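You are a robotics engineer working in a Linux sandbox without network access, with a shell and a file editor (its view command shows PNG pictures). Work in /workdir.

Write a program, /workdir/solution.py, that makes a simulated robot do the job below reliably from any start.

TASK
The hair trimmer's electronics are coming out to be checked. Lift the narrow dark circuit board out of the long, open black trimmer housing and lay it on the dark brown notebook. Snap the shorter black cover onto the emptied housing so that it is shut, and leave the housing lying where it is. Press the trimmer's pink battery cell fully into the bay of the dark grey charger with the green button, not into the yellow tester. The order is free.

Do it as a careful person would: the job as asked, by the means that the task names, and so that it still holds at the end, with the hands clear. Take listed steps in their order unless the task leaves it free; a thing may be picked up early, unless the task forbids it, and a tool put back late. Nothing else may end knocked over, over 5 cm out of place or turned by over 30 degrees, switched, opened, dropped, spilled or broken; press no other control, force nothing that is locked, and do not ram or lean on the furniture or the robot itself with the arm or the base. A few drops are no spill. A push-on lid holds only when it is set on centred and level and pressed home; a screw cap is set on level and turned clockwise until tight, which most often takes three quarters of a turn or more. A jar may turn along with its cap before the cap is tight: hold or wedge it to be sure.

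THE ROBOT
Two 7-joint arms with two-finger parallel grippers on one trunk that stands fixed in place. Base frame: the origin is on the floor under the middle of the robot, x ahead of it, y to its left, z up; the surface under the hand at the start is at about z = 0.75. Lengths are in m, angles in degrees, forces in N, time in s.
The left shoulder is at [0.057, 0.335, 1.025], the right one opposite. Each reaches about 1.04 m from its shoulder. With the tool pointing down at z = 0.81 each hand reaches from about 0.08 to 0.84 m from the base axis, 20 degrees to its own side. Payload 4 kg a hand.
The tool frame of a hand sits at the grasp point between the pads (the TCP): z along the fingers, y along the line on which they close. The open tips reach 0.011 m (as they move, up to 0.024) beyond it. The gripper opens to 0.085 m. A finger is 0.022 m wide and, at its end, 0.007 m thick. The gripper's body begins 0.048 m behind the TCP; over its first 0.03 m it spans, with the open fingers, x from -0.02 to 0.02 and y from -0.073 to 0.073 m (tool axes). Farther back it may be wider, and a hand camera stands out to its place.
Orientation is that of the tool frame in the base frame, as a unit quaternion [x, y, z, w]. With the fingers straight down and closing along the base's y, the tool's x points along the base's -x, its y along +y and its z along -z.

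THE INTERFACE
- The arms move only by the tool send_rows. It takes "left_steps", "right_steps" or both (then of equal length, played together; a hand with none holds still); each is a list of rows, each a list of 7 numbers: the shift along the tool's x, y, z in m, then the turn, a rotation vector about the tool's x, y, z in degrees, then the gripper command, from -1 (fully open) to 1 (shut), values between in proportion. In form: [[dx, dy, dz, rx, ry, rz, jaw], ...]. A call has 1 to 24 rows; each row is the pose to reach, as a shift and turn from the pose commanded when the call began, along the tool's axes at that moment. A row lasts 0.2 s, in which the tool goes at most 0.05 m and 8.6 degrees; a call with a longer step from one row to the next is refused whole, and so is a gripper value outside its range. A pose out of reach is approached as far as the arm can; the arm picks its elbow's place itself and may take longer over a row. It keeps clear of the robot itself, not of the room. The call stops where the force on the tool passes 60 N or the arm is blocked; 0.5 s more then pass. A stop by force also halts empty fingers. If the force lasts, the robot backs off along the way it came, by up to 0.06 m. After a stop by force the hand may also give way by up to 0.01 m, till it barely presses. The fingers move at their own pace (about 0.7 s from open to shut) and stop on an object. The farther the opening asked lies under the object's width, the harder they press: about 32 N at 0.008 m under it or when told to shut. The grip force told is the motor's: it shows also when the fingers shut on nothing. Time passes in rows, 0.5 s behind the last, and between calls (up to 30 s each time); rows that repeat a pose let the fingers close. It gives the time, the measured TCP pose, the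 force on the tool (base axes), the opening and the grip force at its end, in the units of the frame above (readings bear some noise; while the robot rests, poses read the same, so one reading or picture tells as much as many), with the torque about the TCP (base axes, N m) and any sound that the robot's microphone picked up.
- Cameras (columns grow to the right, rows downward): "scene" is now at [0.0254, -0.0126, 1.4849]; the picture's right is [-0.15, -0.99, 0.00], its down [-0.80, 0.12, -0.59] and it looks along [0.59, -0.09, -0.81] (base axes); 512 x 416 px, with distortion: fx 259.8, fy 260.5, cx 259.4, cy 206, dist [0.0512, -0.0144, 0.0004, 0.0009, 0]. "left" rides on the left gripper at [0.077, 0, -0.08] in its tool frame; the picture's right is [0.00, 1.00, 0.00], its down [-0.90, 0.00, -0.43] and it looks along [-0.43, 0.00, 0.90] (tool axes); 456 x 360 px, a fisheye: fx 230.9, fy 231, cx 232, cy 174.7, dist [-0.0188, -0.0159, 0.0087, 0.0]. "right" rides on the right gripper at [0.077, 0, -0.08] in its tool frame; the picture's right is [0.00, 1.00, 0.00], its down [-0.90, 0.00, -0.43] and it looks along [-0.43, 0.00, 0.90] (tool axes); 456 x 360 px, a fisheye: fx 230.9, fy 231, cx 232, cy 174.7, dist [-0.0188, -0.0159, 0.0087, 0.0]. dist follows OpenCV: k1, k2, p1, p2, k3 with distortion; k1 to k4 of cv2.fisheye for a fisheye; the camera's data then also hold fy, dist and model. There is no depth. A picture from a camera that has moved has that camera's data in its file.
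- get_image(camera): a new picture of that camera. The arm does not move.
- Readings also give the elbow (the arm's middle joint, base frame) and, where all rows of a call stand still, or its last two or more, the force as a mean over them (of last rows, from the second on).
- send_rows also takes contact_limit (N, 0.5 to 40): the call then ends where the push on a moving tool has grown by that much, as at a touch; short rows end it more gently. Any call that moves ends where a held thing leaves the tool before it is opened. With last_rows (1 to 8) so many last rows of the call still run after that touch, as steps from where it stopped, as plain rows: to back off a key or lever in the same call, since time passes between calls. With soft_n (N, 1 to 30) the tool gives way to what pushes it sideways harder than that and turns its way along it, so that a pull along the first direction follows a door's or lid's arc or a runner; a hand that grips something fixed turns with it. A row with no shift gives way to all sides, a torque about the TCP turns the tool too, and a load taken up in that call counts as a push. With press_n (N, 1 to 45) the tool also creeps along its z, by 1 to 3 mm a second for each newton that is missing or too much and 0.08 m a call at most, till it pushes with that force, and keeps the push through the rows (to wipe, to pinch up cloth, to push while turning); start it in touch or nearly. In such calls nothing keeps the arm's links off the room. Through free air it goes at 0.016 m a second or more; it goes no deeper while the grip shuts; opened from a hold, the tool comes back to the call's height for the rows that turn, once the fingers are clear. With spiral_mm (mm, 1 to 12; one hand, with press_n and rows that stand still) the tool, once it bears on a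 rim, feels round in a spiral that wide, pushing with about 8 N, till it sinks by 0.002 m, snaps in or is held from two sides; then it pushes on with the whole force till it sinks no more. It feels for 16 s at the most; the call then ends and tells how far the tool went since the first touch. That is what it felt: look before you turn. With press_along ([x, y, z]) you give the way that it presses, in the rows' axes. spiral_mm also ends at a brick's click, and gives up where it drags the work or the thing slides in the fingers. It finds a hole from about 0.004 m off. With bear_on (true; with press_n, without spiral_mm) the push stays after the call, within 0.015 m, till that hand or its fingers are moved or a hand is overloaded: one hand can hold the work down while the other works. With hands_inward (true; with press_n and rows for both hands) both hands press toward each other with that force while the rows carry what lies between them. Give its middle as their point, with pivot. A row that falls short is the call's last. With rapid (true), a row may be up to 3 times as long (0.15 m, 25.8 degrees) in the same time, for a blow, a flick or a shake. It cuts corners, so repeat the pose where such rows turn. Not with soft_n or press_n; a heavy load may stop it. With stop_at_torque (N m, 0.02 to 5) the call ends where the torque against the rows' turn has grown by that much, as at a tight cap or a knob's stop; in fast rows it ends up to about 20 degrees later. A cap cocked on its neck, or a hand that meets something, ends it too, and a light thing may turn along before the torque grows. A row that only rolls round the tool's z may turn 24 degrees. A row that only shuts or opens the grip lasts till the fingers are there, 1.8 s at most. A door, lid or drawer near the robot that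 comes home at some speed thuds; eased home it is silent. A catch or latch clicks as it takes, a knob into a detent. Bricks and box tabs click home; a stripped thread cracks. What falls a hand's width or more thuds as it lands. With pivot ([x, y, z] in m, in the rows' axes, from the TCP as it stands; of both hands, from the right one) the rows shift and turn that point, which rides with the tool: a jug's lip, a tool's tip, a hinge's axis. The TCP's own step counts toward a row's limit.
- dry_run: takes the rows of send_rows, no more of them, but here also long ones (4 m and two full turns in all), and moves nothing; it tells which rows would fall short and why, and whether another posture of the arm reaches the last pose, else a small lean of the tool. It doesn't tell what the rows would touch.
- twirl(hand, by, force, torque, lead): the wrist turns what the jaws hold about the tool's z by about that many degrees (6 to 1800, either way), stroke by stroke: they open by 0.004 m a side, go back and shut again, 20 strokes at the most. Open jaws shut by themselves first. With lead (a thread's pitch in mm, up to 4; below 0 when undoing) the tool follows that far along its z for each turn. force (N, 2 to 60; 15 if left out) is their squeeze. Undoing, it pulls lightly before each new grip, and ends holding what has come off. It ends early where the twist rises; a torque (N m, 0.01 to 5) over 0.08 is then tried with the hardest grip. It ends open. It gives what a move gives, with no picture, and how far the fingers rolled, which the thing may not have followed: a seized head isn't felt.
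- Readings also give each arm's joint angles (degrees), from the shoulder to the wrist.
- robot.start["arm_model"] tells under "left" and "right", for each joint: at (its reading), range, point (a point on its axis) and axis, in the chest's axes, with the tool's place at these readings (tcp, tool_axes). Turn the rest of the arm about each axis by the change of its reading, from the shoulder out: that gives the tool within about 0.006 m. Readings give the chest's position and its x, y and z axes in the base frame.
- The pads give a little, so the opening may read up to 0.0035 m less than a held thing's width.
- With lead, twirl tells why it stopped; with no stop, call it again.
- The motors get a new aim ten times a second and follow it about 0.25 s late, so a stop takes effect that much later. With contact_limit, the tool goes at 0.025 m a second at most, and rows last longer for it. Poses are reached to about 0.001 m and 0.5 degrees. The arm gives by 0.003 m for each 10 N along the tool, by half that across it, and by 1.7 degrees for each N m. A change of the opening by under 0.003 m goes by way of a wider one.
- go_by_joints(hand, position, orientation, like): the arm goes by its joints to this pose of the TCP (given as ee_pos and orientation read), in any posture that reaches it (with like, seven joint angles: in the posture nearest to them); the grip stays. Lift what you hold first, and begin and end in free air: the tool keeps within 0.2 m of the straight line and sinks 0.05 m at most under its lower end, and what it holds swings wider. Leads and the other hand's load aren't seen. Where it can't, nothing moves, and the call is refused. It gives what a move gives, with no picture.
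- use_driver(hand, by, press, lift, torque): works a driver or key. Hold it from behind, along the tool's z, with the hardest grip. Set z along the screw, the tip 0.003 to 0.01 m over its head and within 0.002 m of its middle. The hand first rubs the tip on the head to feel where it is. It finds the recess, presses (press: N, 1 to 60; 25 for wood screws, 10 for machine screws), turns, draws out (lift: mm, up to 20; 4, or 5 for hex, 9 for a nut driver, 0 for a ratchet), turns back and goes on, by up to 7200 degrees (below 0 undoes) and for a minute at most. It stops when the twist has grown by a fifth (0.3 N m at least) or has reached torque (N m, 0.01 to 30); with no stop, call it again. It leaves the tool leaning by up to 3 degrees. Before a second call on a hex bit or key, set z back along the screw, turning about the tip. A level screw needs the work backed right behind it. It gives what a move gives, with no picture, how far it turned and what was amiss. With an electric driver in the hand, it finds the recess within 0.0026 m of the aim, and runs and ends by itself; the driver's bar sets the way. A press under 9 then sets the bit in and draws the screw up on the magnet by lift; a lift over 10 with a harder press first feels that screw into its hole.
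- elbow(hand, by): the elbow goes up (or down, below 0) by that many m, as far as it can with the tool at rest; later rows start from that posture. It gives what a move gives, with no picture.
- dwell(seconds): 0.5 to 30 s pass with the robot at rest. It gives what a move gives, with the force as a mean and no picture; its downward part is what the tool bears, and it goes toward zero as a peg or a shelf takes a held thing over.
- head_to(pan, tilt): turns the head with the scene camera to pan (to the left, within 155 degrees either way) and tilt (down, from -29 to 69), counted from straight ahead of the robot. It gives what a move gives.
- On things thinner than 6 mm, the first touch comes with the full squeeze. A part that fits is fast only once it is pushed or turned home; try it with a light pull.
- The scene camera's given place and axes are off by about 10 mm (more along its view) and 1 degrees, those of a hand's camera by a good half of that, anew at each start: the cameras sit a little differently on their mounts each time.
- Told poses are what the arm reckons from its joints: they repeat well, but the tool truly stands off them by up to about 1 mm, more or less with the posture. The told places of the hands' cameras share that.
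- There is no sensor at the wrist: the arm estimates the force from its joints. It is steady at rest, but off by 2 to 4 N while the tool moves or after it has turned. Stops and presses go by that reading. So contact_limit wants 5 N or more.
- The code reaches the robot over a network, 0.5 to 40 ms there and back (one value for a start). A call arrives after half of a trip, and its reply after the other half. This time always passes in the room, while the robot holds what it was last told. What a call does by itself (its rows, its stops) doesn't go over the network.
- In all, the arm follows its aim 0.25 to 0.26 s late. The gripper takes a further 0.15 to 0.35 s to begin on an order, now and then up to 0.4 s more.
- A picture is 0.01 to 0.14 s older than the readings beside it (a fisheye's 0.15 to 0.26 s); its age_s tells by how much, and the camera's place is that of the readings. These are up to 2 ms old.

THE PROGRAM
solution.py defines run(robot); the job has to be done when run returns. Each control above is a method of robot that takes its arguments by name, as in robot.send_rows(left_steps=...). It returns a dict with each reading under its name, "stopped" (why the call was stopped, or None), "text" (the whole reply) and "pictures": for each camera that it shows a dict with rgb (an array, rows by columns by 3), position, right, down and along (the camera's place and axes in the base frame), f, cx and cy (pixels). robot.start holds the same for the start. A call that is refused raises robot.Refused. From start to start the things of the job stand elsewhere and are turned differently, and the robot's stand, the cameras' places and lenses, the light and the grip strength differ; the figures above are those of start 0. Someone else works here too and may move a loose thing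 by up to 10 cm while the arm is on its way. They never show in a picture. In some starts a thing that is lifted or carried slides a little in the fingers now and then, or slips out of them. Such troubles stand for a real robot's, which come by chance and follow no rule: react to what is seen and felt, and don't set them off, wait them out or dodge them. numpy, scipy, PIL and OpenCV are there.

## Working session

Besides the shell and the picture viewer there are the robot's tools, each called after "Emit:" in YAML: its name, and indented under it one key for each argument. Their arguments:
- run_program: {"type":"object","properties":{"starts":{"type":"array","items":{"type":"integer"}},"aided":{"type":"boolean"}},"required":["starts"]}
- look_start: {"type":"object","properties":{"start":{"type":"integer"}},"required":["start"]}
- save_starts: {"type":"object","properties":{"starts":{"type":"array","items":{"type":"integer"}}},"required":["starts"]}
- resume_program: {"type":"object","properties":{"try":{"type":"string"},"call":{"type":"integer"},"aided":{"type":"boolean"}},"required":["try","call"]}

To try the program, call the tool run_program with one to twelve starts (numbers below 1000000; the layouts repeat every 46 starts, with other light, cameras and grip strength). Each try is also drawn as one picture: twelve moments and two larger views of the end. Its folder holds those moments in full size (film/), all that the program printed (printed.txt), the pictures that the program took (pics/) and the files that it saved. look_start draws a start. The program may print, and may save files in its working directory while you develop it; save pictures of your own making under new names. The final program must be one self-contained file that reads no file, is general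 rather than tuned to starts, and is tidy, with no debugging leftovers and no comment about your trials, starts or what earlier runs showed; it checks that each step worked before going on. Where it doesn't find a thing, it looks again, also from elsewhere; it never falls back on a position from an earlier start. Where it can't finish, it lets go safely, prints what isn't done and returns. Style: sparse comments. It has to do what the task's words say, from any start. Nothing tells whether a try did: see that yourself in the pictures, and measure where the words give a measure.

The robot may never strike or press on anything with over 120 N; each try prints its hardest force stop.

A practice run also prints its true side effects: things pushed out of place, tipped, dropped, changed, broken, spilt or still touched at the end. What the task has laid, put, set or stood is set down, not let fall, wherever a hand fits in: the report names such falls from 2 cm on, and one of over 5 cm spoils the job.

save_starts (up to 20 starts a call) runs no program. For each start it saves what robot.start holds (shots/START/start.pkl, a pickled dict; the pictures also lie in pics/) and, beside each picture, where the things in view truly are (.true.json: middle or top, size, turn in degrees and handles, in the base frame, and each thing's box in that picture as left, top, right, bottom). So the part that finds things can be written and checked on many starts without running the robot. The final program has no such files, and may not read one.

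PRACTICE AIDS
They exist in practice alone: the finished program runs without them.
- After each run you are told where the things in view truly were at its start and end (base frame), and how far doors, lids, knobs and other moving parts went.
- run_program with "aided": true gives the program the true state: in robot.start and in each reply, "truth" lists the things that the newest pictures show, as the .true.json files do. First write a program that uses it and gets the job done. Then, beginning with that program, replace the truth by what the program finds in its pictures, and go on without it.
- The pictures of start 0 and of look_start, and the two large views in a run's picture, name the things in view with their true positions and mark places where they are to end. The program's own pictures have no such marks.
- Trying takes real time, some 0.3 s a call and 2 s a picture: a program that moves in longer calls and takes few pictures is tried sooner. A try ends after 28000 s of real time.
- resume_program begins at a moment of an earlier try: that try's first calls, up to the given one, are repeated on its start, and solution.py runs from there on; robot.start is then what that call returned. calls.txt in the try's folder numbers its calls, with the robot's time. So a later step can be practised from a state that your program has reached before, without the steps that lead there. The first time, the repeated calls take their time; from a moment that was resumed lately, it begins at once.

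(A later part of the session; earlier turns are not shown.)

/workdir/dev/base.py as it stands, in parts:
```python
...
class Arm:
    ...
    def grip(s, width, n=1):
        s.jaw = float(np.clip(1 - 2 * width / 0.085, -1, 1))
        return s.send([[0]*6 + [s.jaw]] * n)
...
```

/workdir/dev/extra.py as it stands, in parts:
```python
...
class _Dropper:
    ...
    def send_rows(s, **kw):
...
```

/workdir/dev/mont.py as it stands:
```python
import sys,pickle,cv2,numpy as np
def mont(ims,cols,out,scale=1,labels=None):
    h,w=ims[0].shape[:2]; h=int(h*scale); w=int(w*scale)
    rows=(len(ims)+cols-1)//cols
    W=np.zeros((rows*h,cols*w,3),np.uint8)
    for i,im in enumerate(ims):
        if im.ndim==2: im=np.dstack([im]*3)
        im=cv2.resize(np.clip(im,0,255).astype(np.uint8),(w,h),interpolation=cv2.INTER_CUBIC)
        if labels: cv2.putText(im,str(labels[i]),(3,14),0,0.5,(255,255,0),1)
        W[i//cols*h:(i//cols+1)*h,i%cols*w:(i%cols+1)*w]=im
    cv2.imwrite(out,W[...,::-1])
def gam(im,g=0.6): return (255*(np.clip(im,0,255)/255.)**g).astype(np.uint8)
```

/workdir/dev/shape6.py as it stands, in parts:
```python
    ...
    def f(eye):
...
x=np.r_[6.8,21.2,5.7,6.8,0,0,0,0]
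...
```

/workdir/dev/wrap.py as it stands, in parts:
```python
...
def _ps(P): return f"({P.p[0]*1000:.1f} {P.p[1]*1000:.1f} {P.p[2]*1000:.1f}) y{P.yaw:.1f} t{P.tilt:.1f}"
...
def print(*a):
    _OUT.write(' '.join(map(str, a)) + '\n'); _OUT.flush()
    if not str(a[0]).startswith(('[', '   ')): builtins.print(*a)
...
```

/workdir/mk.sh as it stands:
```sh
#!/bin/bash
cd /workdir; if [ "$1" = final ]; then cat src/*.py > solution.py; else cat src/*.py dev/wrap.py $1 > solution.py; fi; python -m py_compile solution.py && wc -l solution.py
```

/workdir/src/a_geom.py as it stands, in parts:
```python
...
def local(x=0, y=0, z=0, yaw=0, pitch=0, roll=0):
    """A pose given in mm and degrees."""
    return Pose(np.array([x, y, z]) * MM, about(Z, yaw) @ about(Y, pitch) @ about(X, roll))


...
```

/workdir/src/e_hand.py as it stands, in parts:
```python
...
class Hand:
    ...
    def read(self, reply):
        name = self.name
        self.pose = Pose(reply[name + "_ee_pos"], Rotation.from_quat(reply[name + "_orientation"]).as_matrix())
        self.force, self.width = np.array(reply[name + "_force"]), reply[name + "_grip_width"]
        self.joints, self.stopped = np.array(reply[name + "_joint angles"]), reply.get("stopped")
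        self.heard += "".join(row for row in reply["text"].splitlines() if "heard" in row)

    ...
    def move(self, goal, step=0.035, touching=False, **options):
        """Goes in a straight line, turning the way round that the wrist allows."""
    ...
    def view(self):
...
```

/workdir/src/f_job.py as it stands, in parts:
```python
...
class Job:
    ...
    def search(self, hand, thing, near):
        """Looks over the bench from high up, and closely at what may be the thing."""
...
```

View /workdir/dev/a.png

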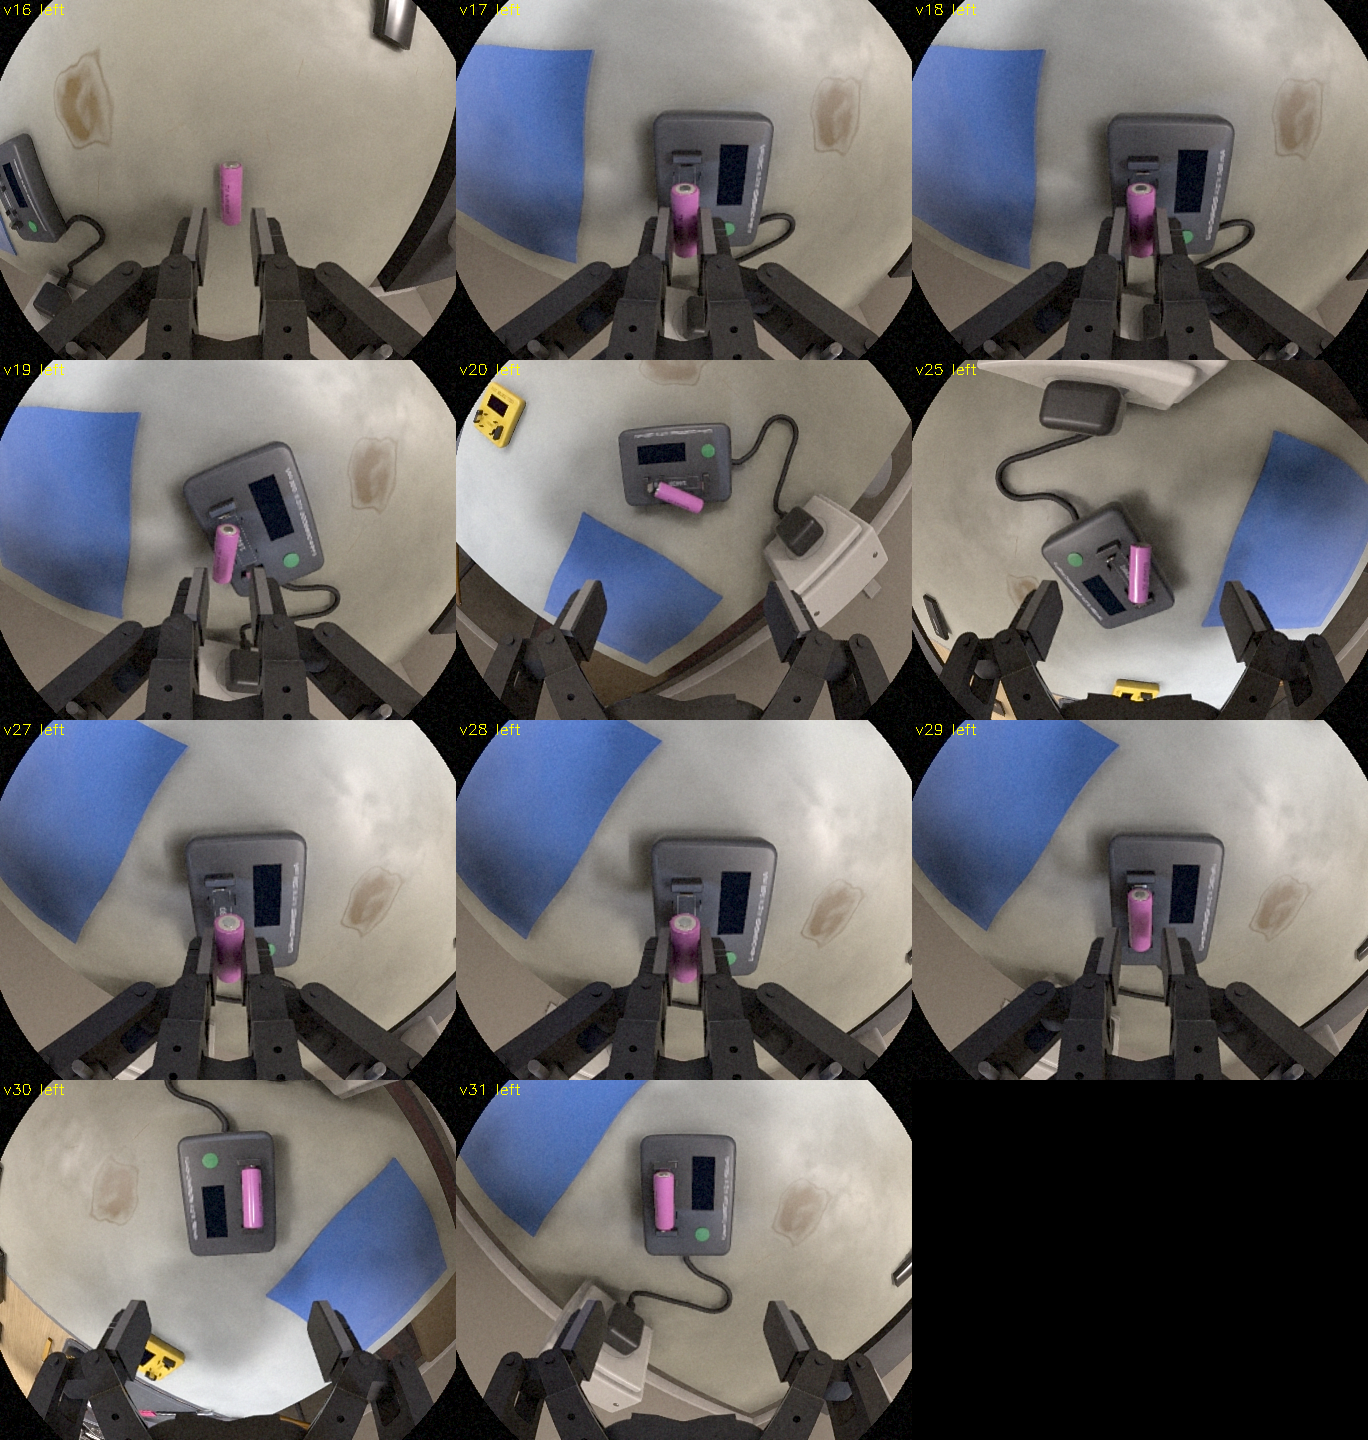

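```bash
cd /workdir && for d in runs/*_start*; do s=${d##*start}; if [ $((s % 46)) = 17 ] && [ -f $d/log.txt ]; then echo $d; grep "settle charger\|press short" $d/log.txt | cut -c1-260 | head -8; fi; done; echo; for d in runs/047_* runs/051_*; do grep -h "press short" $d/log.txt | head -2 | cut -c1-230; grep -h "misfit cell" $d/log.txt | tail -1; done
```

```text
runs/033_start155
[59 v12]    settle charger (606.1 361.7 776.5) y-72.1 t1.3 m[0.92, 0.98] sh0.19
[88 v17]    settle charger (606.3 361.7 776.5) y-72.1 t1.3 m[0.92, 0.98, 0.84] sh0.33
[91 v18]    settle charger (606.3 361.7 776.4) y-72.1 t1.4 m[0.92, 0.98, 0.84, 0.84] sh0.40
[109 v18] press short 0.2 heard ''  814.7:1 813.6:3 813.3:4 812.8:7 808.8:3 807.2:2 805.5:2 804.4:3 804.3:5 804.2:6 804.0:8 803.9:11 803.9:14 804.0:15 803.9:17 803.8:22
[113 v19]    settle charger (606.8 361.8 776.2) y-72.2 t0.5 m[0.82] sh0.00
[133 v19] press short -3.0 heard ''  820.7:-0 819.7:0 817.3:-0 816.3:-1 815.2:-1 812.9:-1 811.7:-0 811.4:1 811.0:3 810.9:6 810.8:8 810.7:9 811.1:12 811.1:14 811.0:17 811.0:18
[143 v21]    settle charger (606.6 362.2 775.8) y-72.3 t1.2 m[0.92, 0.92] sh0.39
[275 v44] press short 0.7 heard 'heard: snap'  791.5:-0 790.8:2 790.6:5 790.5:7 790.1:11 789.7:12 789.2:13 789.1:18
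runs/051_start1029
[57 v12]    settle charger (607.5 361.8 776.4) y-71.9 t1.1 m[0.93, 0.97] sh0.14
[86 v17]    settle charger (607.6 361.8 776.5) y-72.0 t1.2 m[0.93, 0.97, 0.89] sh0.14
[89 v18]    settle charger (607.6 361.9 776.4) y-71.9 t1.2 m[0.93, 0.97, 0.89, 0.86] sh0.19
[105 v18] press short 4.0 heard ''  816.8:1 814.8:-0 813.7:0 813.6:4 813.2:5 809.3:-0 808.9:3 808.5:5 808.4:6 808.3:8 808.2:11 808.2:14 808.2:16 808.1:17 808.1:21
[122 v22]    settle charger (606.6 348.2 776.5) y-48.6 t0.8 m[0.94, 0.93] sh0.19
[153 v28]    settle charger (611.5 350.2 776.4) y-44.6 t1.0 m[0.93, 0.94] sh0.08
[170 v28] press short 0.0 heard ''  814.3:-2 812.9:-1 810.8:0 809.7:-0 808.7:-1 806.6:-1 805.4:-0 804.2:1 804.1:3 804.1:5 804.0:9 804.0:10 803.9:12 803.9:14 803.8:17
[174 v29]    settle charger (612.1 350.1 776.3) y-44.5 t0.8 m[0.95] sh0.00

[106 v17] press short 1.5 heard ''  814.1:0 813.0:2 811.9:2 811.7:5 811.4:5 806.8:-1 806.6:1 805.0:2 804.0:5 803.9:8 803.9:9 803.8:12 803.8:14 803.7:18 803.7:20 803.7:23
[129 v18] press short -2.5 heard ''  819.0:2 818.3:2 816.1:3 815.4:2 812.9:3 812.8:4 810.9:4 810.8:6 810.6:7 810.5:9 810.5:11 810.5:14 810.5:15 810.5:18 810.5:20
   misfit cell 0.4 0.2 (0.1 0.3 -0.2) r[0.0, -0.0, -0.1]
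[97 v16] press short 0.9 heard ''  813.0:2 812.7:2 812.6:5 812.5:6 807.1:2 806.9:2 805.6:3 804.5:4 804.4:7 804.4:9 804.4:11 804.3:14 804.3:16 804.3:18
[119 v17] press short -2.6 heard ''  820.2:2 818.9:2 816.6:0 815.9:-0 814.6:2 812.6:3 812.5:5 811.5:5 811.4:7 811.3:8 811.2:11 811.2:13 811.1:16 811.1:18
   misfit cell 0.4 0.9 (-0.4 0.4 0.8) r[-0.0, -0.1, 0.0]
[106 v18] press short 1.0 heard ''  815.4:-0 814.2:-0 813.7:2 813.4:4 810.4:2 808.7:2 807.5:2 805.7:2 804.5:3 804.5:5 804.4:9 804.3:11 804.4:14 804.3:16 804.3:20
[127 v19] press short -2.7 heard ''  820.5:0 819.2:-0 817.0:1 816.0:0 814.1:1 813.1:1 812.0:2 811.7:4 811.6:6 811.5:10 811.3:12 811.2:14 811.2:17
   misfit cell 1.3 1.6 (-0.1 -1.1 1.6) r[0.0, -0.2, -0.4]
[109 v18] press short 0.0 heard ''  814.6:-1 813.6:-1 813.4:1 810.4:0 810.4:2 808.2:2 806.7:2 806.0:3 804.5:4 804.6:6 804.5:9 804.5:11 804.3:15 804.2:16 804.0:18
[135 v19] press short -2.9 heard ''  820.5:0 819.1:-0 817.7:-1 815.5:-1 814.4:-1 813.2:-0 811.9:1 811.7:4 811.6:5 811.4:7 811.5:10 811.4:12 811.3:16 811.2:18 810.9:21
   misfit cell 0.5 1.5 (-0.2 -0.4 1.5) r[0.0, -0.1, -0.1]
[105 v18] press short 1.1 heard ''  814.1:-0 812.8:1 810.9:-0 810.4:2 808.6:1 807.0:2 805.5:2 804.3:3 804.3:5 804.2:9 804.2:10 804.1:14 804.1:16 804.1:19
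[128 v19] press short -3.4 heard ''  820.4:0 819.4:0 818.3:0 815.9:1 814.8:0 813.4:2 812.3:3 811.4:4 811.3:5 811.1:9 811.0:10 811.0:12 811.0:15 811.0:16 811.0:20
   misfit cell 0.7 1.0 (-0.1 -0.7 0.9) r[0.0, -0.1, -0.2]
[103 v17] press short 0.6 heard ''  814.7:1 813.2:4 812.8:5 812.5:7 808.0:-1 807.8:2 805.6:2 804.3:1 804.2:3 804.2:5 804.1:8 804.1:10 804.1:14 804.1:16 804.0:19
[125 v18] press short -2.7 heard ''  820.7:-1 818.1:-1 817.0:-2 815.9:-1 813.8:-2 813.0:-1 812.3:1 811.5:4 811.4:6 811.2:7 811.1:11 811.2:12 811.1:15 811.1:17
   misfit cell 0.5 0.5 (0.0 0.5 0.5) r[0.0, -0.0, 0.2]
[104 v18] press short 2.5 heard ''  813.6:-0 812.5:-0 811.7:1 811.5:3 811.2:5 807.0:2 805.2:2 804.6:4 804.5:8 804.5:9 804.4:11 804.4:15 804.4:17
[130 v19] press short -2.0 heard ''  819.3:0 818.0:-1 816.7:-1 814.6:-1 814.4:-0 812.4:-1 812.2:2 811.9:3 811.5:5 811.4:7 811.3:10 811.2:12 811.1:15 811.1:19 811.1:20
   misfit cell 0.5 0.5 (-0.1 0.4 0.4) r[-0.0, -0.2, 0.2]
[100 v16] press short 1.1 heard ''  816.4:1 815.8:3 813.3:-2 812.2:2 810.7:2 808.9:0 807.5:2 806.2:2 805.7:4 805.6:6 805.5:8 805.4:10 805.3:12 805.3:17 805.2:16 805.2:20
[123 v17] press short -2.8 heard ''  820.6:-0 818.3:0 816.8:0 816.1:1 813.8:2 812.9:2 811.3:4 811.1:6 811.0:8 810.9:9 810.9:13 810.9:14 810.8:16 810.9:18 810.9:21
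   misfit cell 1.3 0.2 (-0.1 -1.2 0.1) r[-0.0, -0.2, 0.1]
[123 v22] press short 0.7 heard ''  814.2:2 812.6:3 810.0:3 809.7:3 808.1:2 806.8:3 805.0:4 804.1:4 804.1:4 804.0:7 804.0:9 804.0:11 804.0:15 804.0:16 803.9:20
[150 v23] press short -3.3 heard ''  821.0:1 819.0:1 818.0:-1 815.8:0 814.6:0 813.4:-0 811.8:1 811.6:3 811.2:5 811.0:6 810.9:9 810.9:11 810.8:14 810.8:14 810.8:17 810.8:19
   misfit cell 0.4 0.7 (-0.1 0.4 0.7) r[0.0, -0.1, -0.0]
[153 v25] press short -5.9 heard ''  802.6:-3 801.6:-4 800.3:-3 798.1:-3 797.6:-1 795.6:-2 794.9:-1 794.1:-1 790.3:-5 789.2:-4 788.6:-4 787.2:-2 786.8:-0 786.3:2 786.0:3 785.9:3 785.6:6 785.5:7 785.3:9
[192 v28] press short -1.8 heard ''  816.5:-1 814.4:0 813.5:0 812.2:-0 810.9:-0 809.6:2 809.5:4 809.5:5 809.2:7 809.1:9 809.0:11 809.1:14 809.0:15 809.0:17 808.8:18 808.8:19 808.7:20 808.7:22
[105 v17] press short 1.1 heard ''  815.1:4 814.2:4 814.1:6 809.3:0 808.2:2 806.6:5 805.7:5 804.2:8 804.1:8 804.1:11 804.0:12 804.0:13 803.9:14 803.9:18
[130 v18] press short -2.8 heard ''  819.8:2 817.7:2 816.6:2 815.4:2 813.1:1 812.2:2 811.0:1 810.7:4 810.5:6 810.5:7 810.5:10 810.6:12 810.6:15 810.6:16 810.6:19 810.6:21 810.5:24
   misfit cell 1.4 0.5 (-0.2 -1.3 0.4) r[-0.0, -0.1, 0.3]
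[108 v18] press short 0.3 heard ''  814.1:-1 813.6:0 813.1:3 808.7:0 808.5:0 807.0:-1 805.5:0 804.1:0 804.1:2 804.0:5 804.0:7 803.9:10 803.9:12 803.8:14 803.8:17
[131 v19] press short -3.2 heard ''  820.3:-1 818.1:-2 817.0:-2 815.1:-1 814.2:-1 812.9:-1 811.5:1 810.9:2 810.7:5 810.6:6 810.5:10 810.5:10 810.5:14 810.5:16 810.5:17
   misfit cell 0.7 1.2 (-0.3 -0.7 1.2) r[0.0, -0.1, -0.1]
[105 v18] press short 4.0 heard ''  816.8:1 814.8:-0 813.7:0 813.6:4 813.2:5 809.3:-0 808.9:3 808.5:5 808.4:6 808.3:8 808.2:11 808.2:14 808.2:16 808.1:17 808.1:21
[170 v28] press short 0.0 heard ''  814.3:-2 812.9:-1 810.8:0 809.7:-0 808.7:-1 806.6:-1 805.4:-0 804.2:1 804.1:3 804.1:5 804.0:9 804.0:10 803.9:12 803.9:14 803.8:17
   misfit cell 1.4 2.5 (-1.3 0.8 -2.4) r[0.0, -0.1, -0.8]
```

```bash
cd /workdir && sed -n 80,108p runs/051_start1029/calls.txt; cat > dev/x8.py <<'E'
def _run(robot):
    job = Job(robot); h = job.left; h.opening = 0.0
    start = h.pose; free = h.force
    for d in np.arange(2, 20, 1.5):
        h.move(start @ local(z=d), touching=True)
        v = h.view()
        print(f"{d} z {h.pose.p[2]*1000:.1f} f {(h.force - free).round(1).tolist()} w {h.width} {_ps(h.pose)}")
        if (h.force - free)[2] > 12: break
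E
./mk.sh dev/x8.py
```

```text
80 129.5 s send_rows
81 130.6 s send_rows
82 133.7 s send_rows
83 134.4 s send_rows
84 134.4 s get_image
85 135.5 s send_rows
86 136.2 s send_rows
87 136.2 s get_image
88 137.3 s send_rows
89 138.2 s send_rows
90 139.1 s send_rows
91 140.0 s send_rows
92 140.9 s send_rows
93 141.9 s send_rows
94 142.8 s send_rows
95 143.7 s send_rows
96 144.6 s send_rows
97 145.5 s send_rows
98 146.4 s send_rows
99 147.4 s send_rows
100 148.3 s send_rows
101 149.2 s send_rows
102 150.1 s send_rows
103 151.6 s send_rows
104 153.2 s send_rows
105 154.7 s send_rows
106 155.4 s send_rows
107 155.4 s get_image
108 156.4 s send_rows
1239 solution.py
```

Emit:
resume_program:
  try: "051_start1029"
  call: 87
  aided: true

```text
start 1029: the program ran to its end; ended at 156 s after 36 calls; force stops 0; side effects: cell pink is still touched; charger is still touched; picture: runs/052_start1029/film.png
truly, at the start (base frame, m): circuit board middle [0.37, 0.022, 0.76], turned 90.0 degrees; dark notebook middle [0.314, -0.242, 0.755], turned -9.0 degrees; trimmer housing middle [0.37, 0.001, 0.757], turned 90.0 degrees; battery cell middle [0.408, 0.325, 0.757], turned -80.0 degrees; cell charger bay top [0.623, 0.367, 0.774], turned -72.0 degrees; flux tin lid middle [0.584, -0.098, 0.768], turned 90.0 degrees; cell charger plug middle [0.575, 0.477, 0.806], turned 0.0 degrees; flux tin middle [0.584, -0.098, 0.761], turned 90.0 degrees; cordless soldering iron middle [0.654, -0.05, 0.784], turned 90.0 degrees; flux brush middle [0.518, -0.103, 0.754], turned -92.0 degrees; charger button middle [0.586, 0.386, 0.776], slid to -0.0 (shut 0.0, open 0.001); brass wool pot middle [0.584, -0.018, 0.766], turned 90.0 degrees; cell charger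 spring contact middle [0.616, 0.388, 0.781], slid to -0.0006 (shut -0.001, open 0.002); computer mouse middle [0.585, -0.2, 0.772], turned 174.0 degrees; contact cleaner nozzle middle [0.584, -0.366, 0.964], slid to -0.0 (shut 0.0, open 0.003); cell charger cord middle [0.551, 0.418, 0.756]
truly, at the end (base frame, m): circuit board middle [0.37, 0.022, 0.76], turned 90.0 degrees; dark notebook middle [0.314, -0.242, 0.755], turned -9.0 degrees; trimmer housing middle [0.37, 0.001, 0.757], turned 90.0 degrees; battery cell middle [0.624, 0.367, 0.782], turned -72.0 degrees; cell charger bay top [0.623, 0.367, 0.774], turned -72.0 degrees; cell charger middle [0.606, 0.362, 0.769], turned -72.0 degrees; charger button middle [0.586, 0.386, 0.775], slid to -0.0 (shut 0.0, open 0.001); cell charger cord middle [0.551, 0.418, 0.756]; cell charger plug middle [0.575, 0.477, 0.806], turned 0.0 degrees; microfibre cloth middle [0.807, 0.402, 0.753], its own corners [[0.918, 0.302, 0.753], [0.91, 0.506, 0.753], [0.704, 0.498, 0.753], [0.712, 0.294, 0.754]], 100% lying open; contact cleaner nozzle middle [0.584, -0.366, 0.964], slid to -0.0 (shut 0.0, open 0.003); cell tester spring contact middle [0.689, 0.137, 0.772], slid to -0.0006 (shut -0.001, open 0.002); cell tester middle [0.675, 0.115, 0.764], turned -90.0 degrees; contact cleaner can middle [0.584, -0.358, 0.853], turned 90.0 degrees; notebook cover middle [0.314, -0.242, 0.761], turned to -0.0 degrees (shut 0.0, open 178.0); stubby screwdriver middle [0.518, -0.26, 0.766], turned 95.0 degrees
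truly, parts that move: charger button slides from 0 (shut) to 1 (open) mm: -0 at the start, -0 to -0 on the way, -0 at the end; cell charger spring contact slides from -1 (shut) to 2 (open) mm: -0.6 at the start, -0.6 to -0.1 on the way, -0.1 at the end; contact cleaner nozzle slides from 0 (shut) to 3 (open) mm: -0 at the start, -0 to -0 on the way, -0 at the end; notebook cover turns from 0 (shut) to 178 (open) degrees: -0 at the start, -0 to -0 on the way, -0 at the end; trimmer power button slides from 0 (shut) to 1 (open) mm: -0 at the start, -0 to -0 on the way, -0 at the end; circuit board spring contact slides from -1 (shut) to 2 (open) mm: -0.6 at the start, -0.6 to -0.6 on the way, -0.6 at the end; cell tester spring contact slides from -1 (shut) to 2 (open) mm: -0.6 at the start, -0.6 to -0.6 on the way, -0.6 at the end
2.0 z 818.0 f [0.7, 1.3, -0.3] w 0.0137 (624.4 367.5 818.0) y108.0 t0.9
3.5 z 816.9 f [0.7, 0.4, 0.2] w 0.0137 (624.2 367.7 816.9) y108.0 t0.9
5.0 z 814.9 f [0.4, 0.8, 0.2] w 0.0137 (624.2 367.5 814.9) y108.0 t0.9
6.5 z 814.1 f [-0.2, 0.1, 0.7] w 0.0137 (624.2 367.3 814.1) y108.0 t0.9
8.0 z 813.2 f [0.2, 0.3, 3.2] w 0.0137 (624.3 367.0 813.2) y108.0 t0.7
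9.5 z 813.0 f [-0.7, 0.2, 3.8] w 0.0137 (624.5 367.2 813.0) y108.0 t0.8
11.0 z 809.4 f [-0.3, -0.2, 1.4] w 0.0137 (623.7 367.5 809.4) y108.0 t0.9
12.5 z 808.4 f [0.4, -0.3, 3.0] w 0.0137 (623.7 367.3 808.4) y108.0 t0.9
14.0 z 806.5 f [1.6, 0.0, 1.6] w 0.0137 (623.8 367.3 806.5) y108.0 t0.9
15.5 z 805.2 f [1.7, 0.2, 1.8] w 0.0137 (623.8 367.4 805.2) y108.0 t0.9
17.0 z 804.3 f [1.7, 0.3, 3.0] w 0.0137 (623.7 367.4 804.3) y108.0 t0.8
18.5 z 804.3 f [1.0, 0.3, 4.3] w 0.0137 (623.7 367.4 804.3) y108.0 t0.8
```

```bash
cd /workdir && cat > dev/x8.py <<'E'
def _run(robot):
    def show(r):
        t = robot.get_image(camera='left').get('truth') or []
        print(r['time'], r['left_ee_pos'], r['left_force'], r['left_grip_width'], [(x['name'][-6:], x.get('centre', x.get('top')), x.get('yaw'), x.get('tilt')) for x in t if x['name'] in ('battery cell', 'cell charger')])
    show(robot.start)
    for i in range(6):
        show(robot.send_rows(left_steps=[[0, 0, 0.0015, 0, 0, 0, 1]] * 2))
E
./mk.sh dev/x8.py
```

```text
1238 solution.py
```

Emit:
resume_program:
  try: "051_start1029"
  call: 91
  aided: true

```text
start 1029: the program ran to its end; ended at 146 s after 13 calls; force stops 0; side effects: cell pink is still touched; picture: runs/053_start1029/film.png
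truly, at the start (base frame, m): circuit board middle [0.37, 0.022, 0.76], turned 90.0 degrees; dark notebook middle [0.314, -0.242, 0.755], turned -9.0 degrees; trimmer housing middle [0.37, 0.001, 0.757], turned 90.0 degrees; battery cell middle [0.408, 0.325, 0.757], turned -80.0 degrees; cell charger bay top [0.623, 0.367, 0.774], turned -72.0 degrees; flux tin lid middle [0.584, -0.098, 0.768], turned 90.0 degrees; cell charger plug middle [0.575, 0.477, 0.806], turned 0.0 degrees; flux tin middle [0.584, -0.098, 0.761], turned 90.0 degrees; cordless soldering iron middle [0.654, -0.05, 0.784], turned 90.0 degrees; flux brush middle [0.518, -0.103, 0.754], turned -92.0 degrees; charger button middle [0.586, 0.386, 0.776], slid to -0.0 (shut 0.0, open 0.001); brass wool pot middle [0.584, -0.018, 0.766], turned 90.0 degrees; cell charger spring contact middle [0.616, 0.388, 0.781], slid to -0.0006 (shut -0.001, open 0.002); computer mouse middle [0.585, -0.2, 0.772], turned 174.0 degrees; contact cleaner nozzle middle [0.584, -0.366, 0.964], slid to -0.0 (shut 0.0, open 0.003); cell charger cord middle [0.551, 0.418, 0.756]
truly, at the end (base frame, m): circuit board middle [0.37, 0.022, 0.76], turned 90.0 degrees; dark notebook middle [0.314, -0.242, 0.755], turned -9.0 degrees; trimmer housing middle [0.37, 0.001, 0.757], turned 90.0 degrees; battery cell middle [0.624, 0.367, 0.785], turned -72.0 degrees; cell charger bay top [0.619, 0.358, 0.774], turned -46.0 degrees; cell charger middle [0.607, 0.346, 0.768], turned -46.0 degrees; charger button middle [0.578, 0.359, 0.775], slid to -0.0 (shut 0.0, open 0.001); cell charger plug middle [0.575, 0.477, 0.806], turned 0.0 degrees; cell charger cord middle [0.539, 0.422, 0.757]; microfibre cloth middle [0.807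, 0.402, 0.753], its own corners [[0.918, 0.302, 0.753], [0.91, 0.506, 0.753], [0.704, 0.498, 0.753], [0.712, 0.294, 0.754]], 100% lying open; contact cleaner nozzle middle [0.584, -0.366, 0.964], slid to -0.0 (shut 0.0, open 0.003); cell tester spring contact middle [0.689, 0.137, 0.772], slid to -0.0006 (shut -0.001, open 0.002); cell tester middle [0.675, 0.115, 0.764], turned -90.0 degrees; contact cleaner can middle [0.584, -0.358, 0.853], turned 90.0 degrees; notebook cover middle [0.314, -0.242, 0.761], turned to -0.0 degrees (shut 0.0, open 178.0); stubby screwdriver middle [0.518, -0.26, 0.766], turned 95.0 degrees
truly, parts that move: charger button slides from 0 (shut) to 1 (open) mm: -0 at the start, -0 to -0 on the way, -0 at the end; cell charger spring contact slides from -1 (shut) to 2 (open) mm: -0.6 at the start, -0.6 to -0.6 on the way, -0.6 at the end; contact cleaner nozzle slides from 0 (shut) to 3 (open) mm: -0 at the start, -0 to -0 on the way, -0 at the end; cell tester spring contact slides from -1 (shut) to 2 (open) mm: -0.6 at the start, -0.6 to -0.6 on the way, -0.6 at the end; notebook cover turns from 0 (shut) to 178 (open) degrees: -0 at the start, -0 to -0 on the way, -0 at the end
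140.0 [0.6236, 0.3668, 0.8138] [-0.4, -0.4, 3.5] 0.0137 [('y cell', [0.623, 0.367, 0.791], -72.0, 0), ('harger', [0.607, 0.362, 0.769], -72.0, 1)]
141.0 [0.6238, 0.3669, 0.8135] [-1.2, -0.4, 5.5] 0.0137 [('y cell', [0.624, 0.367, 0.791], -72.0, 0), ('harger', [0.607, 0.362, 0.769], -72.0, 1)]
141.9 [0.6231, 0.3673, 0.809] [-1.3, -0.1, 0.4] 0.0137 [('y cell', [0.623, 0.367, 0.786], -72.0, 1), ('harger', [0.607, 0.346, 0.769], -46.0, 0)]
142.9 [0.6233, 0.3671, 0.8088] [-1.6, -0.7, 2.1] 0.0137 [('y cell', [0.623, 0.367, 0.786], -72.0, 1), ('harger', [0.607, 0.346, 0.768], -46.0, 0)]
143.8 [0.6237, 0.3671, 0.8085] [-2.4, -1.0, 6.0] 0.0137 [('y cell', [0.624, 0.367, 0.786], -72.0, 1), ('harger', [0.607, 0.346, 0.768], -46.0, 0)]
144.8 [0.6245, 0.3672, 0.8077] [-0.4, -0.8, 7.3] 0.0137 [('y cell', [0.624, 0.367, 0.785], -72.0, 0), ('harger', [0.607, 0.346, 0.768], -46.0, 0)]
145.7 [0.6246, 0.3672, 0.8076] [-1.6, -1.1, 9.0] 0.0137 [('y cell', [0.624, 0.367, 0.785], -72.0, 0), ('harger', [0.607, 0.346, 0.768], -46.0, 0)]
```

```bash
cd /workdir && cat > dev/ins.py <<'E'
import glob,re,numpy as np,sys
P=re.compile(r'settle charger \(([-\d.]+) ([-\d.]+) ([-\d.]+)\) y([-\d.]+) t([-\d.]+)')
rows=[]
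for d in sorted(glob.glob('runs/0[2-9]*_start*/log.txt')):
    if int(d[5:8])<int(sys.argv[1]): continue
    L=open(d).read().splitlines(); last=None; grip=None
    for i,l in enumerate(L):
        m=P.search(l)
        if m: last=np.array(m.groups(),float)
        if 'grip cell' in l: grip=l.split('grip cell')[1].strip()
        if 'press short' in l and last is not None and grip:
            tr=[tuple(map(float,x)) for x in re.findall(r'(\d+\.\d):(-?\d+)',l)]
            if not tr or tr[0][0]>818.5: continue
            nx=[P.search(k) for k in L[i+1:] if P.search(k)]
            if not nx: continue
            a=np.array(nx[0].groups(),float); y=np.radians(last[3]); R=np.array([[np.cos(y),np.sin(y)],[-np.sin(y),np.cos(y)]])
            def bay(p): t=np.radians(p[3]); return p[:2]+16.8*np.array([-np.sin(t),np.cos(t)])
            dl=R@(bay(a)-bay(last)); pk=max([f for z,f in tr if z>810.5] or [0])-tr[0][1]*0
            rows.append((d[5:-8],pk,tr[-1][0],dl[0],dl[1],(a[3]-last[3]+180)%360-180,last[4],grip[:20])); grip=None
for r in rows:
    if abs(r[5])>2.5 or np.hypot(r[3],r[4])>2.5 or not 803<r[2]<805.6: print(r[0],'pk %.0f end %.1f d %.1f %.1f yaw %.1f tilt %.1f'%r[1:7],r[7])
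A=np.array([r[1:7] for r in rows]); print(len(A)); print('median',np.median(A,0).round(2),'\niqr',np.percentile(A,[10,25,75,90],axis=0).round(2))
for lo,hi in((-9,2),(2,4),(4,6),(6,30)):
    k=(A[:,0]>lo)&(A[:,0]<=hi); print(lo,hi,k.sum(),np.median(A[k],0).round(2))
E
python dev/ins.py 22
```

```text
023_start10 pk 2 end 806.1 d -0.5 1.7 yaw 0.6 tilt 2.8 (0.4 0.3 20.3) r[0.1
023_start14 pk 4 end 808.6 d -0.4 -1.2 yaw 0.2 tilt 4.0 (1.2 0.7 19.5) r[0.0
028_start23 pk 4 end 806.7 d 0.7 2.4 yaw 4.5 tilt 3.3 (1.7 -0.0 20.4) r[0.
028_start41 pk 4 end 806.2 d 0.1 -0.3 yaw -0.1 tilt 10.3 (2.1 -0.2 20.1) r[-0
033_start145 pk 7 end 807.2 d -0.8 3.5 yaw -1.3 tilt 2.9 (1.4 -0.1 20.5) r[0.
033_start157 pk 5 end 806.9 d -1.2 3.7 yaw -2.1 tilt 3.0 (0.5 -0.5 20.1) r[0.
035_start46 pk 11 end 802.1 d 0.9 -0.1 yaw -0.2 tilt 0.5 (-1.8 -0.1 20.3) r[-
037_start267 pk 4 end 805.1 d -2.5 0.9 yaw 0.1 tilt 0.5 (0.9 -0.6 20.3) r[-0
037_start268 pk 1 end 806.5 d 1.0 0.6 yaw 0.1 tilt 3.2 (0.0 -0.2 19.8) r[1.
039_start1004 pk 1 end 807.0 d 0.8 0.3 yaw -0.4 tilt 3.5 (1.7 -0.0 20.2) r[-0
039_start1007 pk 5 end 806.3 d -0.3 -0.7 yaw 0.1 tilt 10.0 (-0.3 0.6 19.9) r[-0
051_start1029 pk 5 end 808.1 d 6.1 -6.6 yaw 23.3 tilt 1.2 (0.2 -0.8 21.0) r[0.
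64
median [ 4.000e+00  8.042e+02 -3.000e-02  2.900e-01  1.000e-01  6.000e-01] 
iqr [[ 1.0000e+00  8.0370e+02 -1.0400e+00 -1.9000e-01 -2.0000e-01  4.0000e-01]
 [ 2.0000e+00  8.0390e+02 -3.6000e-01  2.0000e-02 -1.0000e-01  5.0000e-01]
 [ 5.0000e+00  8.0452e+02  3.3000e-01  5.8000e-01  3.0000e-01  1.0500e+00]
 [ 7.0000e+00  8.0644e+02  8.5000e-01  1.1300e+00  7.0000e-01  3.4400e+00]]
-9 2 17 [1.00e+00 8.04e+02 1.50e-01 3.60e-01 1.00e-01 6.00e-01]
2 4 24 [ 4.000e+00  8.044e+02 -6.000e-02  2.400e-01  5.000e-02  7.500e-01]
4 6 14 [ 5.0000e+00  8.0425e+02 -1.4000e-01  2.5000e-01  1.5000e-01  6.0000e-01]
6 30 9 [ 7.00e+00  8.04e+02  9.00e-02  2.20e-01 -1.00e-01  5.00e-01]
```

```bash
cd /workdir && python - <<'E'
import glob,re,numpy as np
A=[];B=[]
for d in sorted(glob.glob('runs/0[2-9]*_start*/log.txt')):
    if int(d[5:8])<22: continue
    L=open(d).read().splitlines()
    for i,l in enumerate(L):
        if 'press short' in l:
            tr=[tuple(map(float,x)) for x in re.findall(r'(\d+\.\d):(-?\d+)',l)]
            if not tr: continue
            s=float(l.split('short')[1].split()[0]); prev=' '.join(L[max(0,i-3):i])
            if 'grip cell' in prev and 'overturned' not in prev: A.append((s,tr[-1][0],d[5:-8]))
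            elif 'settle charger' in prev and tr[0][0]>815: 
                mf=[k for k in L[i:i+6] if 'misfit cell' in k]; st=[k for k in L[i:i+6] if 'settle cell' in k]
                B.append((s,tr[-1][0],d[5:-8],mf[0].strip()[12:45] if mf else '',st[0].split(' m')[-1] if st else ''))
A.sort();B.sort()
print(len(A),[a[0] for a in A]); print(A[-8:]); print(len(B),[b[0] for b in B])
for b in B[-8:]: print(b)
print(sorted((b[4] for b in B))[:12])
E
```

```text
67 [-3.4, -1.7, -1.6, -1.2, -0.8, -0.7, -0.7, -0.6, -0.5, -0.4, -0.3, -0.3, -0.2, -0.1, -0.1, 0.0, 0.0, 0.0, 0.1, 0.2, 0.3, 0.3, 0.4, 0.5, 0.5, 0.5, 0.6, 0.6, 0.6, 0.6, 0.7, 0.7, 0.8, 0.8, 0.9, 0.9, 0.9, 1.0, 1.0, 1.0, 1.0, 1.1, 1.1, 1.1, 1.1, 1.1, 1.2, 1.2, 1.2, 1.2, 1.3, 1.3, 1.3, 1.3, 1.5, 1.5, 1.5, 1.8, 1.8, 1.8, 2.0, 2.3, 2.3, 2.5, 2.5, 3.0, 4.0]
[(1.8, 804.5, '033_start140'), (2.0, 804.1, '038_start278'), (2.3, 803.9, '037_start264'), (2.3, 807.2, '033_start145'), (2.5, 804.4, '047_start1014'), (2.5, 804.6, '038_start262'), (3.0, 804.5, '023_start3'), (4.0, 808.1, '051_start1029')]
66 [-5.4, -5.3, -4.7, -4.6, -4.3, -4.3, -4.3, -4.2, -4.2, -4.0, -4.0, -3.9, -3.9, -3.9, -3.8, -3.7, -3.7, -3.6, -3.6, -3.6, -3.5, -3.5, -3.5, -3.4, -3.3, -3.3, -3.3, -3.2, -3.2, -3.1, -3.0, -3.0, -3.0, -3.0, -3.0, -2.9, -2.9, -2.9, -2.9, -2.8, -2.8, -2.8, -2.8, -2.8, -2.8, -2.7, -2.7, -2.7, -2.7, -2.7, -2.7, -2.6, -2.6, -2.6, -2.5, -2.5, -2.5, -2.3, -2.2, -2.2, -2.0, -2.0, -1.9, -1.5, -1.2, 5.5]
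(-2.2, 811.0, '038_start278', '0.6 0.1 (0.2 0.6 -0.1) r[0.0, 0.0', '[1.0, 1.0] sh0.19')
(-2.2, 813.9, '028_start23', '1.2 0.3 (0.2 -1.1 -0.1) r[0.0, -0', '[1.0, 1.0] sh0.37')
(-2.0, 811.0, '037_start273', '0.4 0.9 (-0.1 0.3 0.9) r[0.0, -0.', '[1.0, 1.0] sh0.23')
(-2.0, 811.1, '047_start1014', '0.5 0.5 (-0.1 0.4 0.4) r[-0.0, -0', '[1.0, 1.0] sh0.26')
(-1.9, 811.3, '033_start154', '0.4 0.3 (0.1 0.4 0.2) r[0.0, -0.0', '[1.0, 1.0] sh0.35')
(-1.5, 811.1, '023_start3', '0.7 0.6 (-0.1 -0.6 0.6) r[-0.0, -', '[1.0, 1.0] sh0.32')
(-1.2, 813.3, '023_start12', '0.8 1.1 (-0.1 -0.8 1.0) r[-0.0, -', '[1.0, 0.92] sh0.26')
(5.5, 819.6, '051_start1029', '1.4 2.5 (-1.3 0.8 -2.4) r[0.0, -0', '[0.7, 0.71] sh0.15')
['[0.7, 0.71] sh0.15', '[0.9, 0.91] sh0.50', '[0.9, 1.0] sh0.29', '[0.92, 1.0] sh0.36', '[0.94, 0.97] sh0.72', '[0.95, 0.93] sh0.25', '[0.96, 1.0] sh0.57', '[0.97, 0.97] sh0.58', '[0.97, 0.99] sh0.19', '[1.0, 0.92] sh0.26', '[1.0, 0.92] sh0.65', '[1.0, 0.92] sh0.65']
```

```bash
cd /workdir && grep -h "grip cell" runs/03[3-9]*/log.txt runs/04*/log.txt runs/051*/log.txt | sed -E 's/.* m([0-9.]+) .*/\1/' | sort -n | head -24 | tr '\n' ' '; echo; ls runs/050_start1025/pics/*.png | xargs -n1 basename | tr '\n' ' ' | cut -c1-700; echo; cat > dev/pv.py <<'E'
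from lib import *
d=glob.glob(f'/workdir/runs/{int(sys.argv[1]):03d}_start{sys.argv[2]}')[0]; lo,hi=int(sys.argv[3]),int(sys.argv[4])
fs=[f for f in sorted(glob.glob(d+'/pics/*.png')) if lo<=int(f.split('/')[-1].split('_')[0])<=hi]
ims=[gam(cv2.imread(f)[...,::-1].astype(np.float32),0.7) for f in fs]
k=float(sys.argv[5]) if len(sys.argv)>5 else 1
mont(ims,int(3/k),'a.png',k,[f.split('/')[-1][:-4]+' '+str(np.round(np.array(json.load(open(f[:-3]+'json'))['position'])*1000).astype(int).tolist()) for f in fs])
E
cd dev; python pv.py 50 1025 70 125 0.75
```

```text
0.07 0.10 0.11 0.21 0.22 0.24 0.25 0.50 0.58 0.60 0.61 0.62 0.69 0.70 0.72 0.77 0.78 0.79 0.80 0.80 0.81 0.81 0.82 0.82 
000_left.png 000_right.png 000_scene.png 007_left.png 012_left.png 015_left.png 025_left.png 031_left.png 036_left.png 041_left.png 047_left.png 052_left.png 056_left.png 061_left.png 066_left.png 071_left.png 076_left.png 084_left.png 091_left.png 097_left.png 112_left.png 117_left.png 121_left.png 126_left.png 130_left.png 134_left.png 137_left.png 140_left.png 144_left.png 147_left.png 152_left.png 157_left.png 162_left.png 166_left.png 171_left.png 175_left.png 178_left.png 182_left.png 185_left.png 188_left.png 192_left.png 196_left.png 202_left.png 206_left.png 211_left.png 215_left.png 219_left.png 223_left.png 226_left.png 229_left.png 232_left.png 236_left.png 240_left.png 246_left.
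```

View /workdir/dev/a.png

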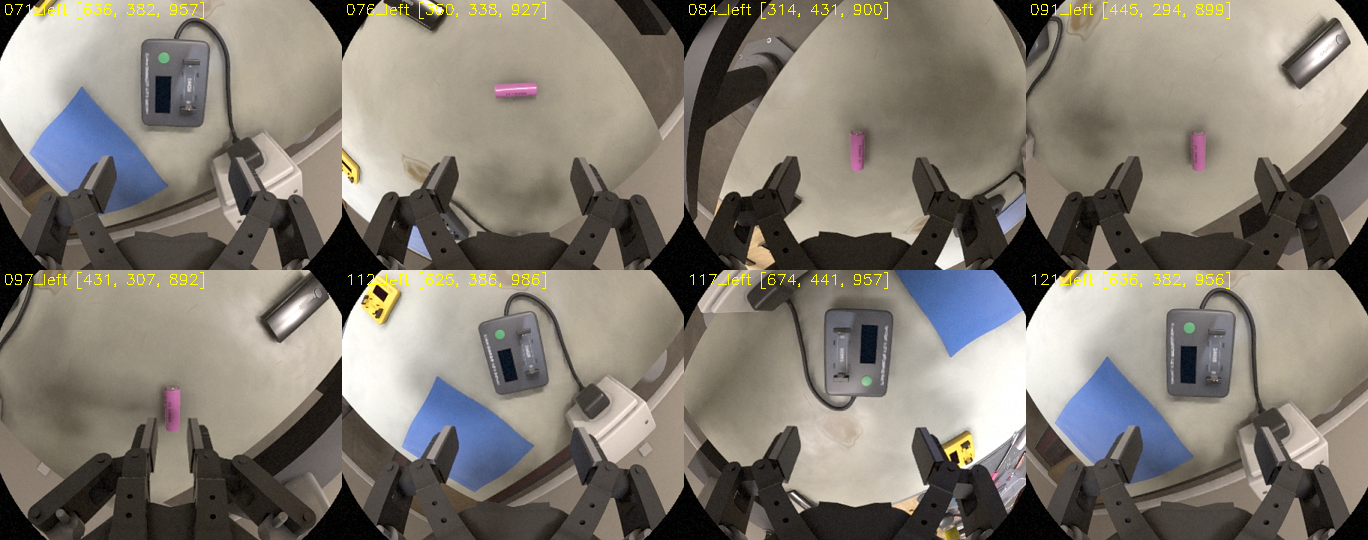

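```bash
cd /workdir && sed -n 92,112p runs/050_start1025/calls.txt | tr '\n' ';'; echo; cat dev/drop.py; grep -h -B3 -A6 "cell slipped" runs/03[3-9]*/log.txt runs/04*/log.txt | grep "slipped\|confirm cell\|pick cell\|stopped" | cut -c1-230 | head -40
```

```text
92 160.1 s send_rows;93 160.8 s send_rows;94 160.8 s get_image;95 165.3 s send_rows;96 167.3 s send_rows;97 168.0 s send_rows;98 168.0 s get_image;99 169.4 s send_rows;100 171.2 s send_rows;101 171.9 s send_rows;102 171.9 s get_image;103 173.8 s send_rows;104 175.5 s send_rows;105 176.2 s send_rows;106 176.2 s get_image;107 180.4 s send_rows;108 181.1 s send_rows;109 181.1 s get_image;110 184.2 s send_rows;111 185.0 s send_rows;112 185.0 s get_image;

# ---- practice only: lets go of each carried thing once, to exercise the recovery
DROP_SEED, DROP_WHAT = 0, ('cell', 'board', 'cover')
class _Dropper:
    def __init__(s, robot):
        s._r = robot; s.done = set(); s.hand = None
        s.rng = np.random.default_rng(int(robot.start['pictures']['scene']['rgb'].sum()) + DROP_SEED)
    def __getattr__(s, k): return getattr(s._r, k)
    def send_rows(s, **kw):
        h = s.hand
        if h is None or not h.load or h.load.name in s.done: return s._r.send_rows(**kw)
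        key = h.name + '_steps'; rows = kw[key]
        left = [np.linalg.norm((h.aim(r[:3]) - s.goal.p)[:2]) for r in rows]
        ks = [i for i, d in enumerate(left) if d <= s.at + 1e-4]
        if not ks: return s._r.send_rows(**kw)
        k = ks[0]; s.done.add(h.load.name); rows = [list(r) for r in rows[:k + 2]]
        for r in rows[max(0, k - 2):]: r[6] = max(-1, 1 - 2 * (h.held_width + 0.005) / 0.085)
        rows += [rows[-1]] * 2
        s._r.send_rows(**{key: rows[:24]}); print(f"[{STATE['calls']}] DROP {h.load.name} {s.at*1000:.0f} mm before the goal")
        r = dict(s._r.send_rows(**{key: [[0] * 6 + [1]] * 3})); r['stopped'] = 'the held thing left the tool'; STATE['calls'] += 1
        return r
_mv = Hand.move
def _mv2(self, goal, *a, **k):
    d = np.linalg.norm((goal.p - self.aim.p)[:2]); R = self.robot
    if self.load and d > 0.06 and self.load.name in DROP_WHAT:
        R.hand, R.goal, R.at = self, goal, R.rng.uniform(0, min(d, 0.1) if R.rng.random() < 0.7 else d)
    try: return _mv(self, goal, *a, **k)
    finally: R.hand = None
Hand.move = _mv2
_run2 = run
def run(robot): _run2(_Dropper(robot))
[83 v16] pick cell w0.014 j [66.0, 51.0, 46.0, 92.0, -42.0, 56.0, -88.0]
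[85 v16]    left stopped=stopped in row 20 (left hand): the held thing left the tool; the commanded pose is now the measured one [] at (595.5 350.1 828.1) y-174.8 t0.6 j [12.0, 45.0, 26.0, 85.0, -22.0, 55.0, 15.0]
[85 v16] send FAILED the cell slipped out of the fingers
Setback: the cell slipped out of the fingers.
[103 v20] confirm cell False from (595.9 349.9 757.0) y0.0 t0.0 ->  [0.38, 0.37, 0.2]
[123 v26] confirm cell False from (611.9 333.2 758.5) y8.0 t0.2 ->  [0.37, 0.37, 0.23]
[82 v16] pick cell w0.0139 j [25.0, 48.0, -26.0, 90.0, 26.0, 49.0, 92.0]
[86 v16]    left stopped=the held thing left the tool [] at (615.5 401.0 826.7) y112.8 t0.6 j [-11.0, 47.0, -7.0, 78.0, 6.0, 56.0, 70.0]
[86 v16] send FAILED the cell slipped out of the fingers
Setback: the cell slipped out of the fingers.
[108 v21] confirm cell True from (615.3 401.1 757.0) y-67.2 t0.0 -> (606.1 371.4 782.0) y107.7 t0.0 [0.95, 0.95, 0.95]
[81 v15] pick cell w0.0136 j [24.0, 25.0, 8.0, 138.0, -12.0, 17.0, -10.0]
[84 v15]    left stopped=the held thing left the tool [] at (570.1 319.3 828.1) y46.3 t0.2 j [-15.0, 44.0, -26.0, 90.0, 23.0, 51.0, 114.0]
[84 v15] send FAILED the cell slipped out of the fingers
Setback: the cell slipped out of the fingers.
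[106 v20] confirm cell True from (570.4 319.5 757.0) y46.3 t0.0 -> (533.9 307.6 759.3) y75.0 t0.0 [1.0, 1.0, 0.95]
[82 v16] pick cell w0.0141 j [33.0, 41.0, 9.0, 98.0, -8.0, 41.0, 46.0]
[86 v16]    left stopped=the held thing left the tool [] at (632.8 382.1 827.2) y-63.8 t0.6 j [20.0, 56.0, 53.0, 76.0, -45.0, 70.0, -80.0]
[86 v16] send FAILED the cell slipped out of the fingers
Setback: the cell slipped out of the fingers.
[109 v21] confirm cell True from (632.7 381.9 757.0) y116.4 t0.0 -> (617.1 351.5 759.0) y96.7 t0.0 [1.0, 1.0, 0.95]
[74 v14] pick cell w0.014 j [34.0, 36.0, -8.0, 112.0, 8.0, 33.0, -1.0]
[77 v14]    left stopped=the held thing left the tool [] at (546.0 242.3 831.8) y39.5 t2.7 j [-10.0, 45.0, -34.0, 90.0, 28.0, 56.0, 108.0]
[77 v14] send FAILED the cell slipped out of the fingers
Setback: the cell slipped out of the fingers.
[99 v19] confirm cell True from (545.3 242.7 757.0) y39.3 t0.0 -> (513.3 208.3 759.5) y59.3 t0.1 [1.0, 1.0, 0.95]
[83 v16] pick cell w0.014 j [15.0, 28.0, 10.0, 129.0, -13.0, 24.0, -50.0]
[86 v16]    left stopped=the held thing left the tool [] at (568.1 405.2 827.5) y-152.8 t0.7 j [-6.0, 41.0, 4.0, 90.0, -5.0, 50.0, -14.0]
[86 v16] send FAILED the cell slipped out of the fingers
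Setback: the cell slipped out of the fingers.
[104 v20] confirm cell False from (567.8 404.8 757.0) y27.1 t0.0 ->  [0.0, 0.0, 0.0]
[112 v22] confirm cell True from (616.1 137.8 759.2) y27.8 t0.0 -> (615.0 136.0 759.9) y28.2 t0.1 [1.0, 1.0, 0.95]
[82 v15] pick cell w0.014 j [19.0, 29.0, 18.0, 129.0, -20.0, 25.0, 16.0]
[85 v15]    left stopped=the held thing left the tool [] at (478.8 294.8 827.2) y151.4 t0.3 j [14.0, 32.0, 14.0, 109.0, -12.0, 40.0, 35.0]
[85 v15] send FAILED the cell slipped out of the fingers
Setback: the cell slipped out of the fingers.
[107 v20] confirm cell True from (478.7 294.7 757.0) y-28.6 t0.0 -> (421.4 295.7 760.2) y167.5 t0.1 [1.0, 1.0, 0.95]
[74 v14] pick cell w0.014 j [46.0, 54.0, -2.0, 68.0, 2.0, 58.0, 48.0]
[77 v14]    left stopped=the held thing left the tool [] at (603.9 211.8 826.5) y105.2 t0.2 j [14.0, 46.0, 3.0, 80.0, -2.0, 55.0, 64.0]
[77 v14] send FAILED the cell slipped out of the fingers
```

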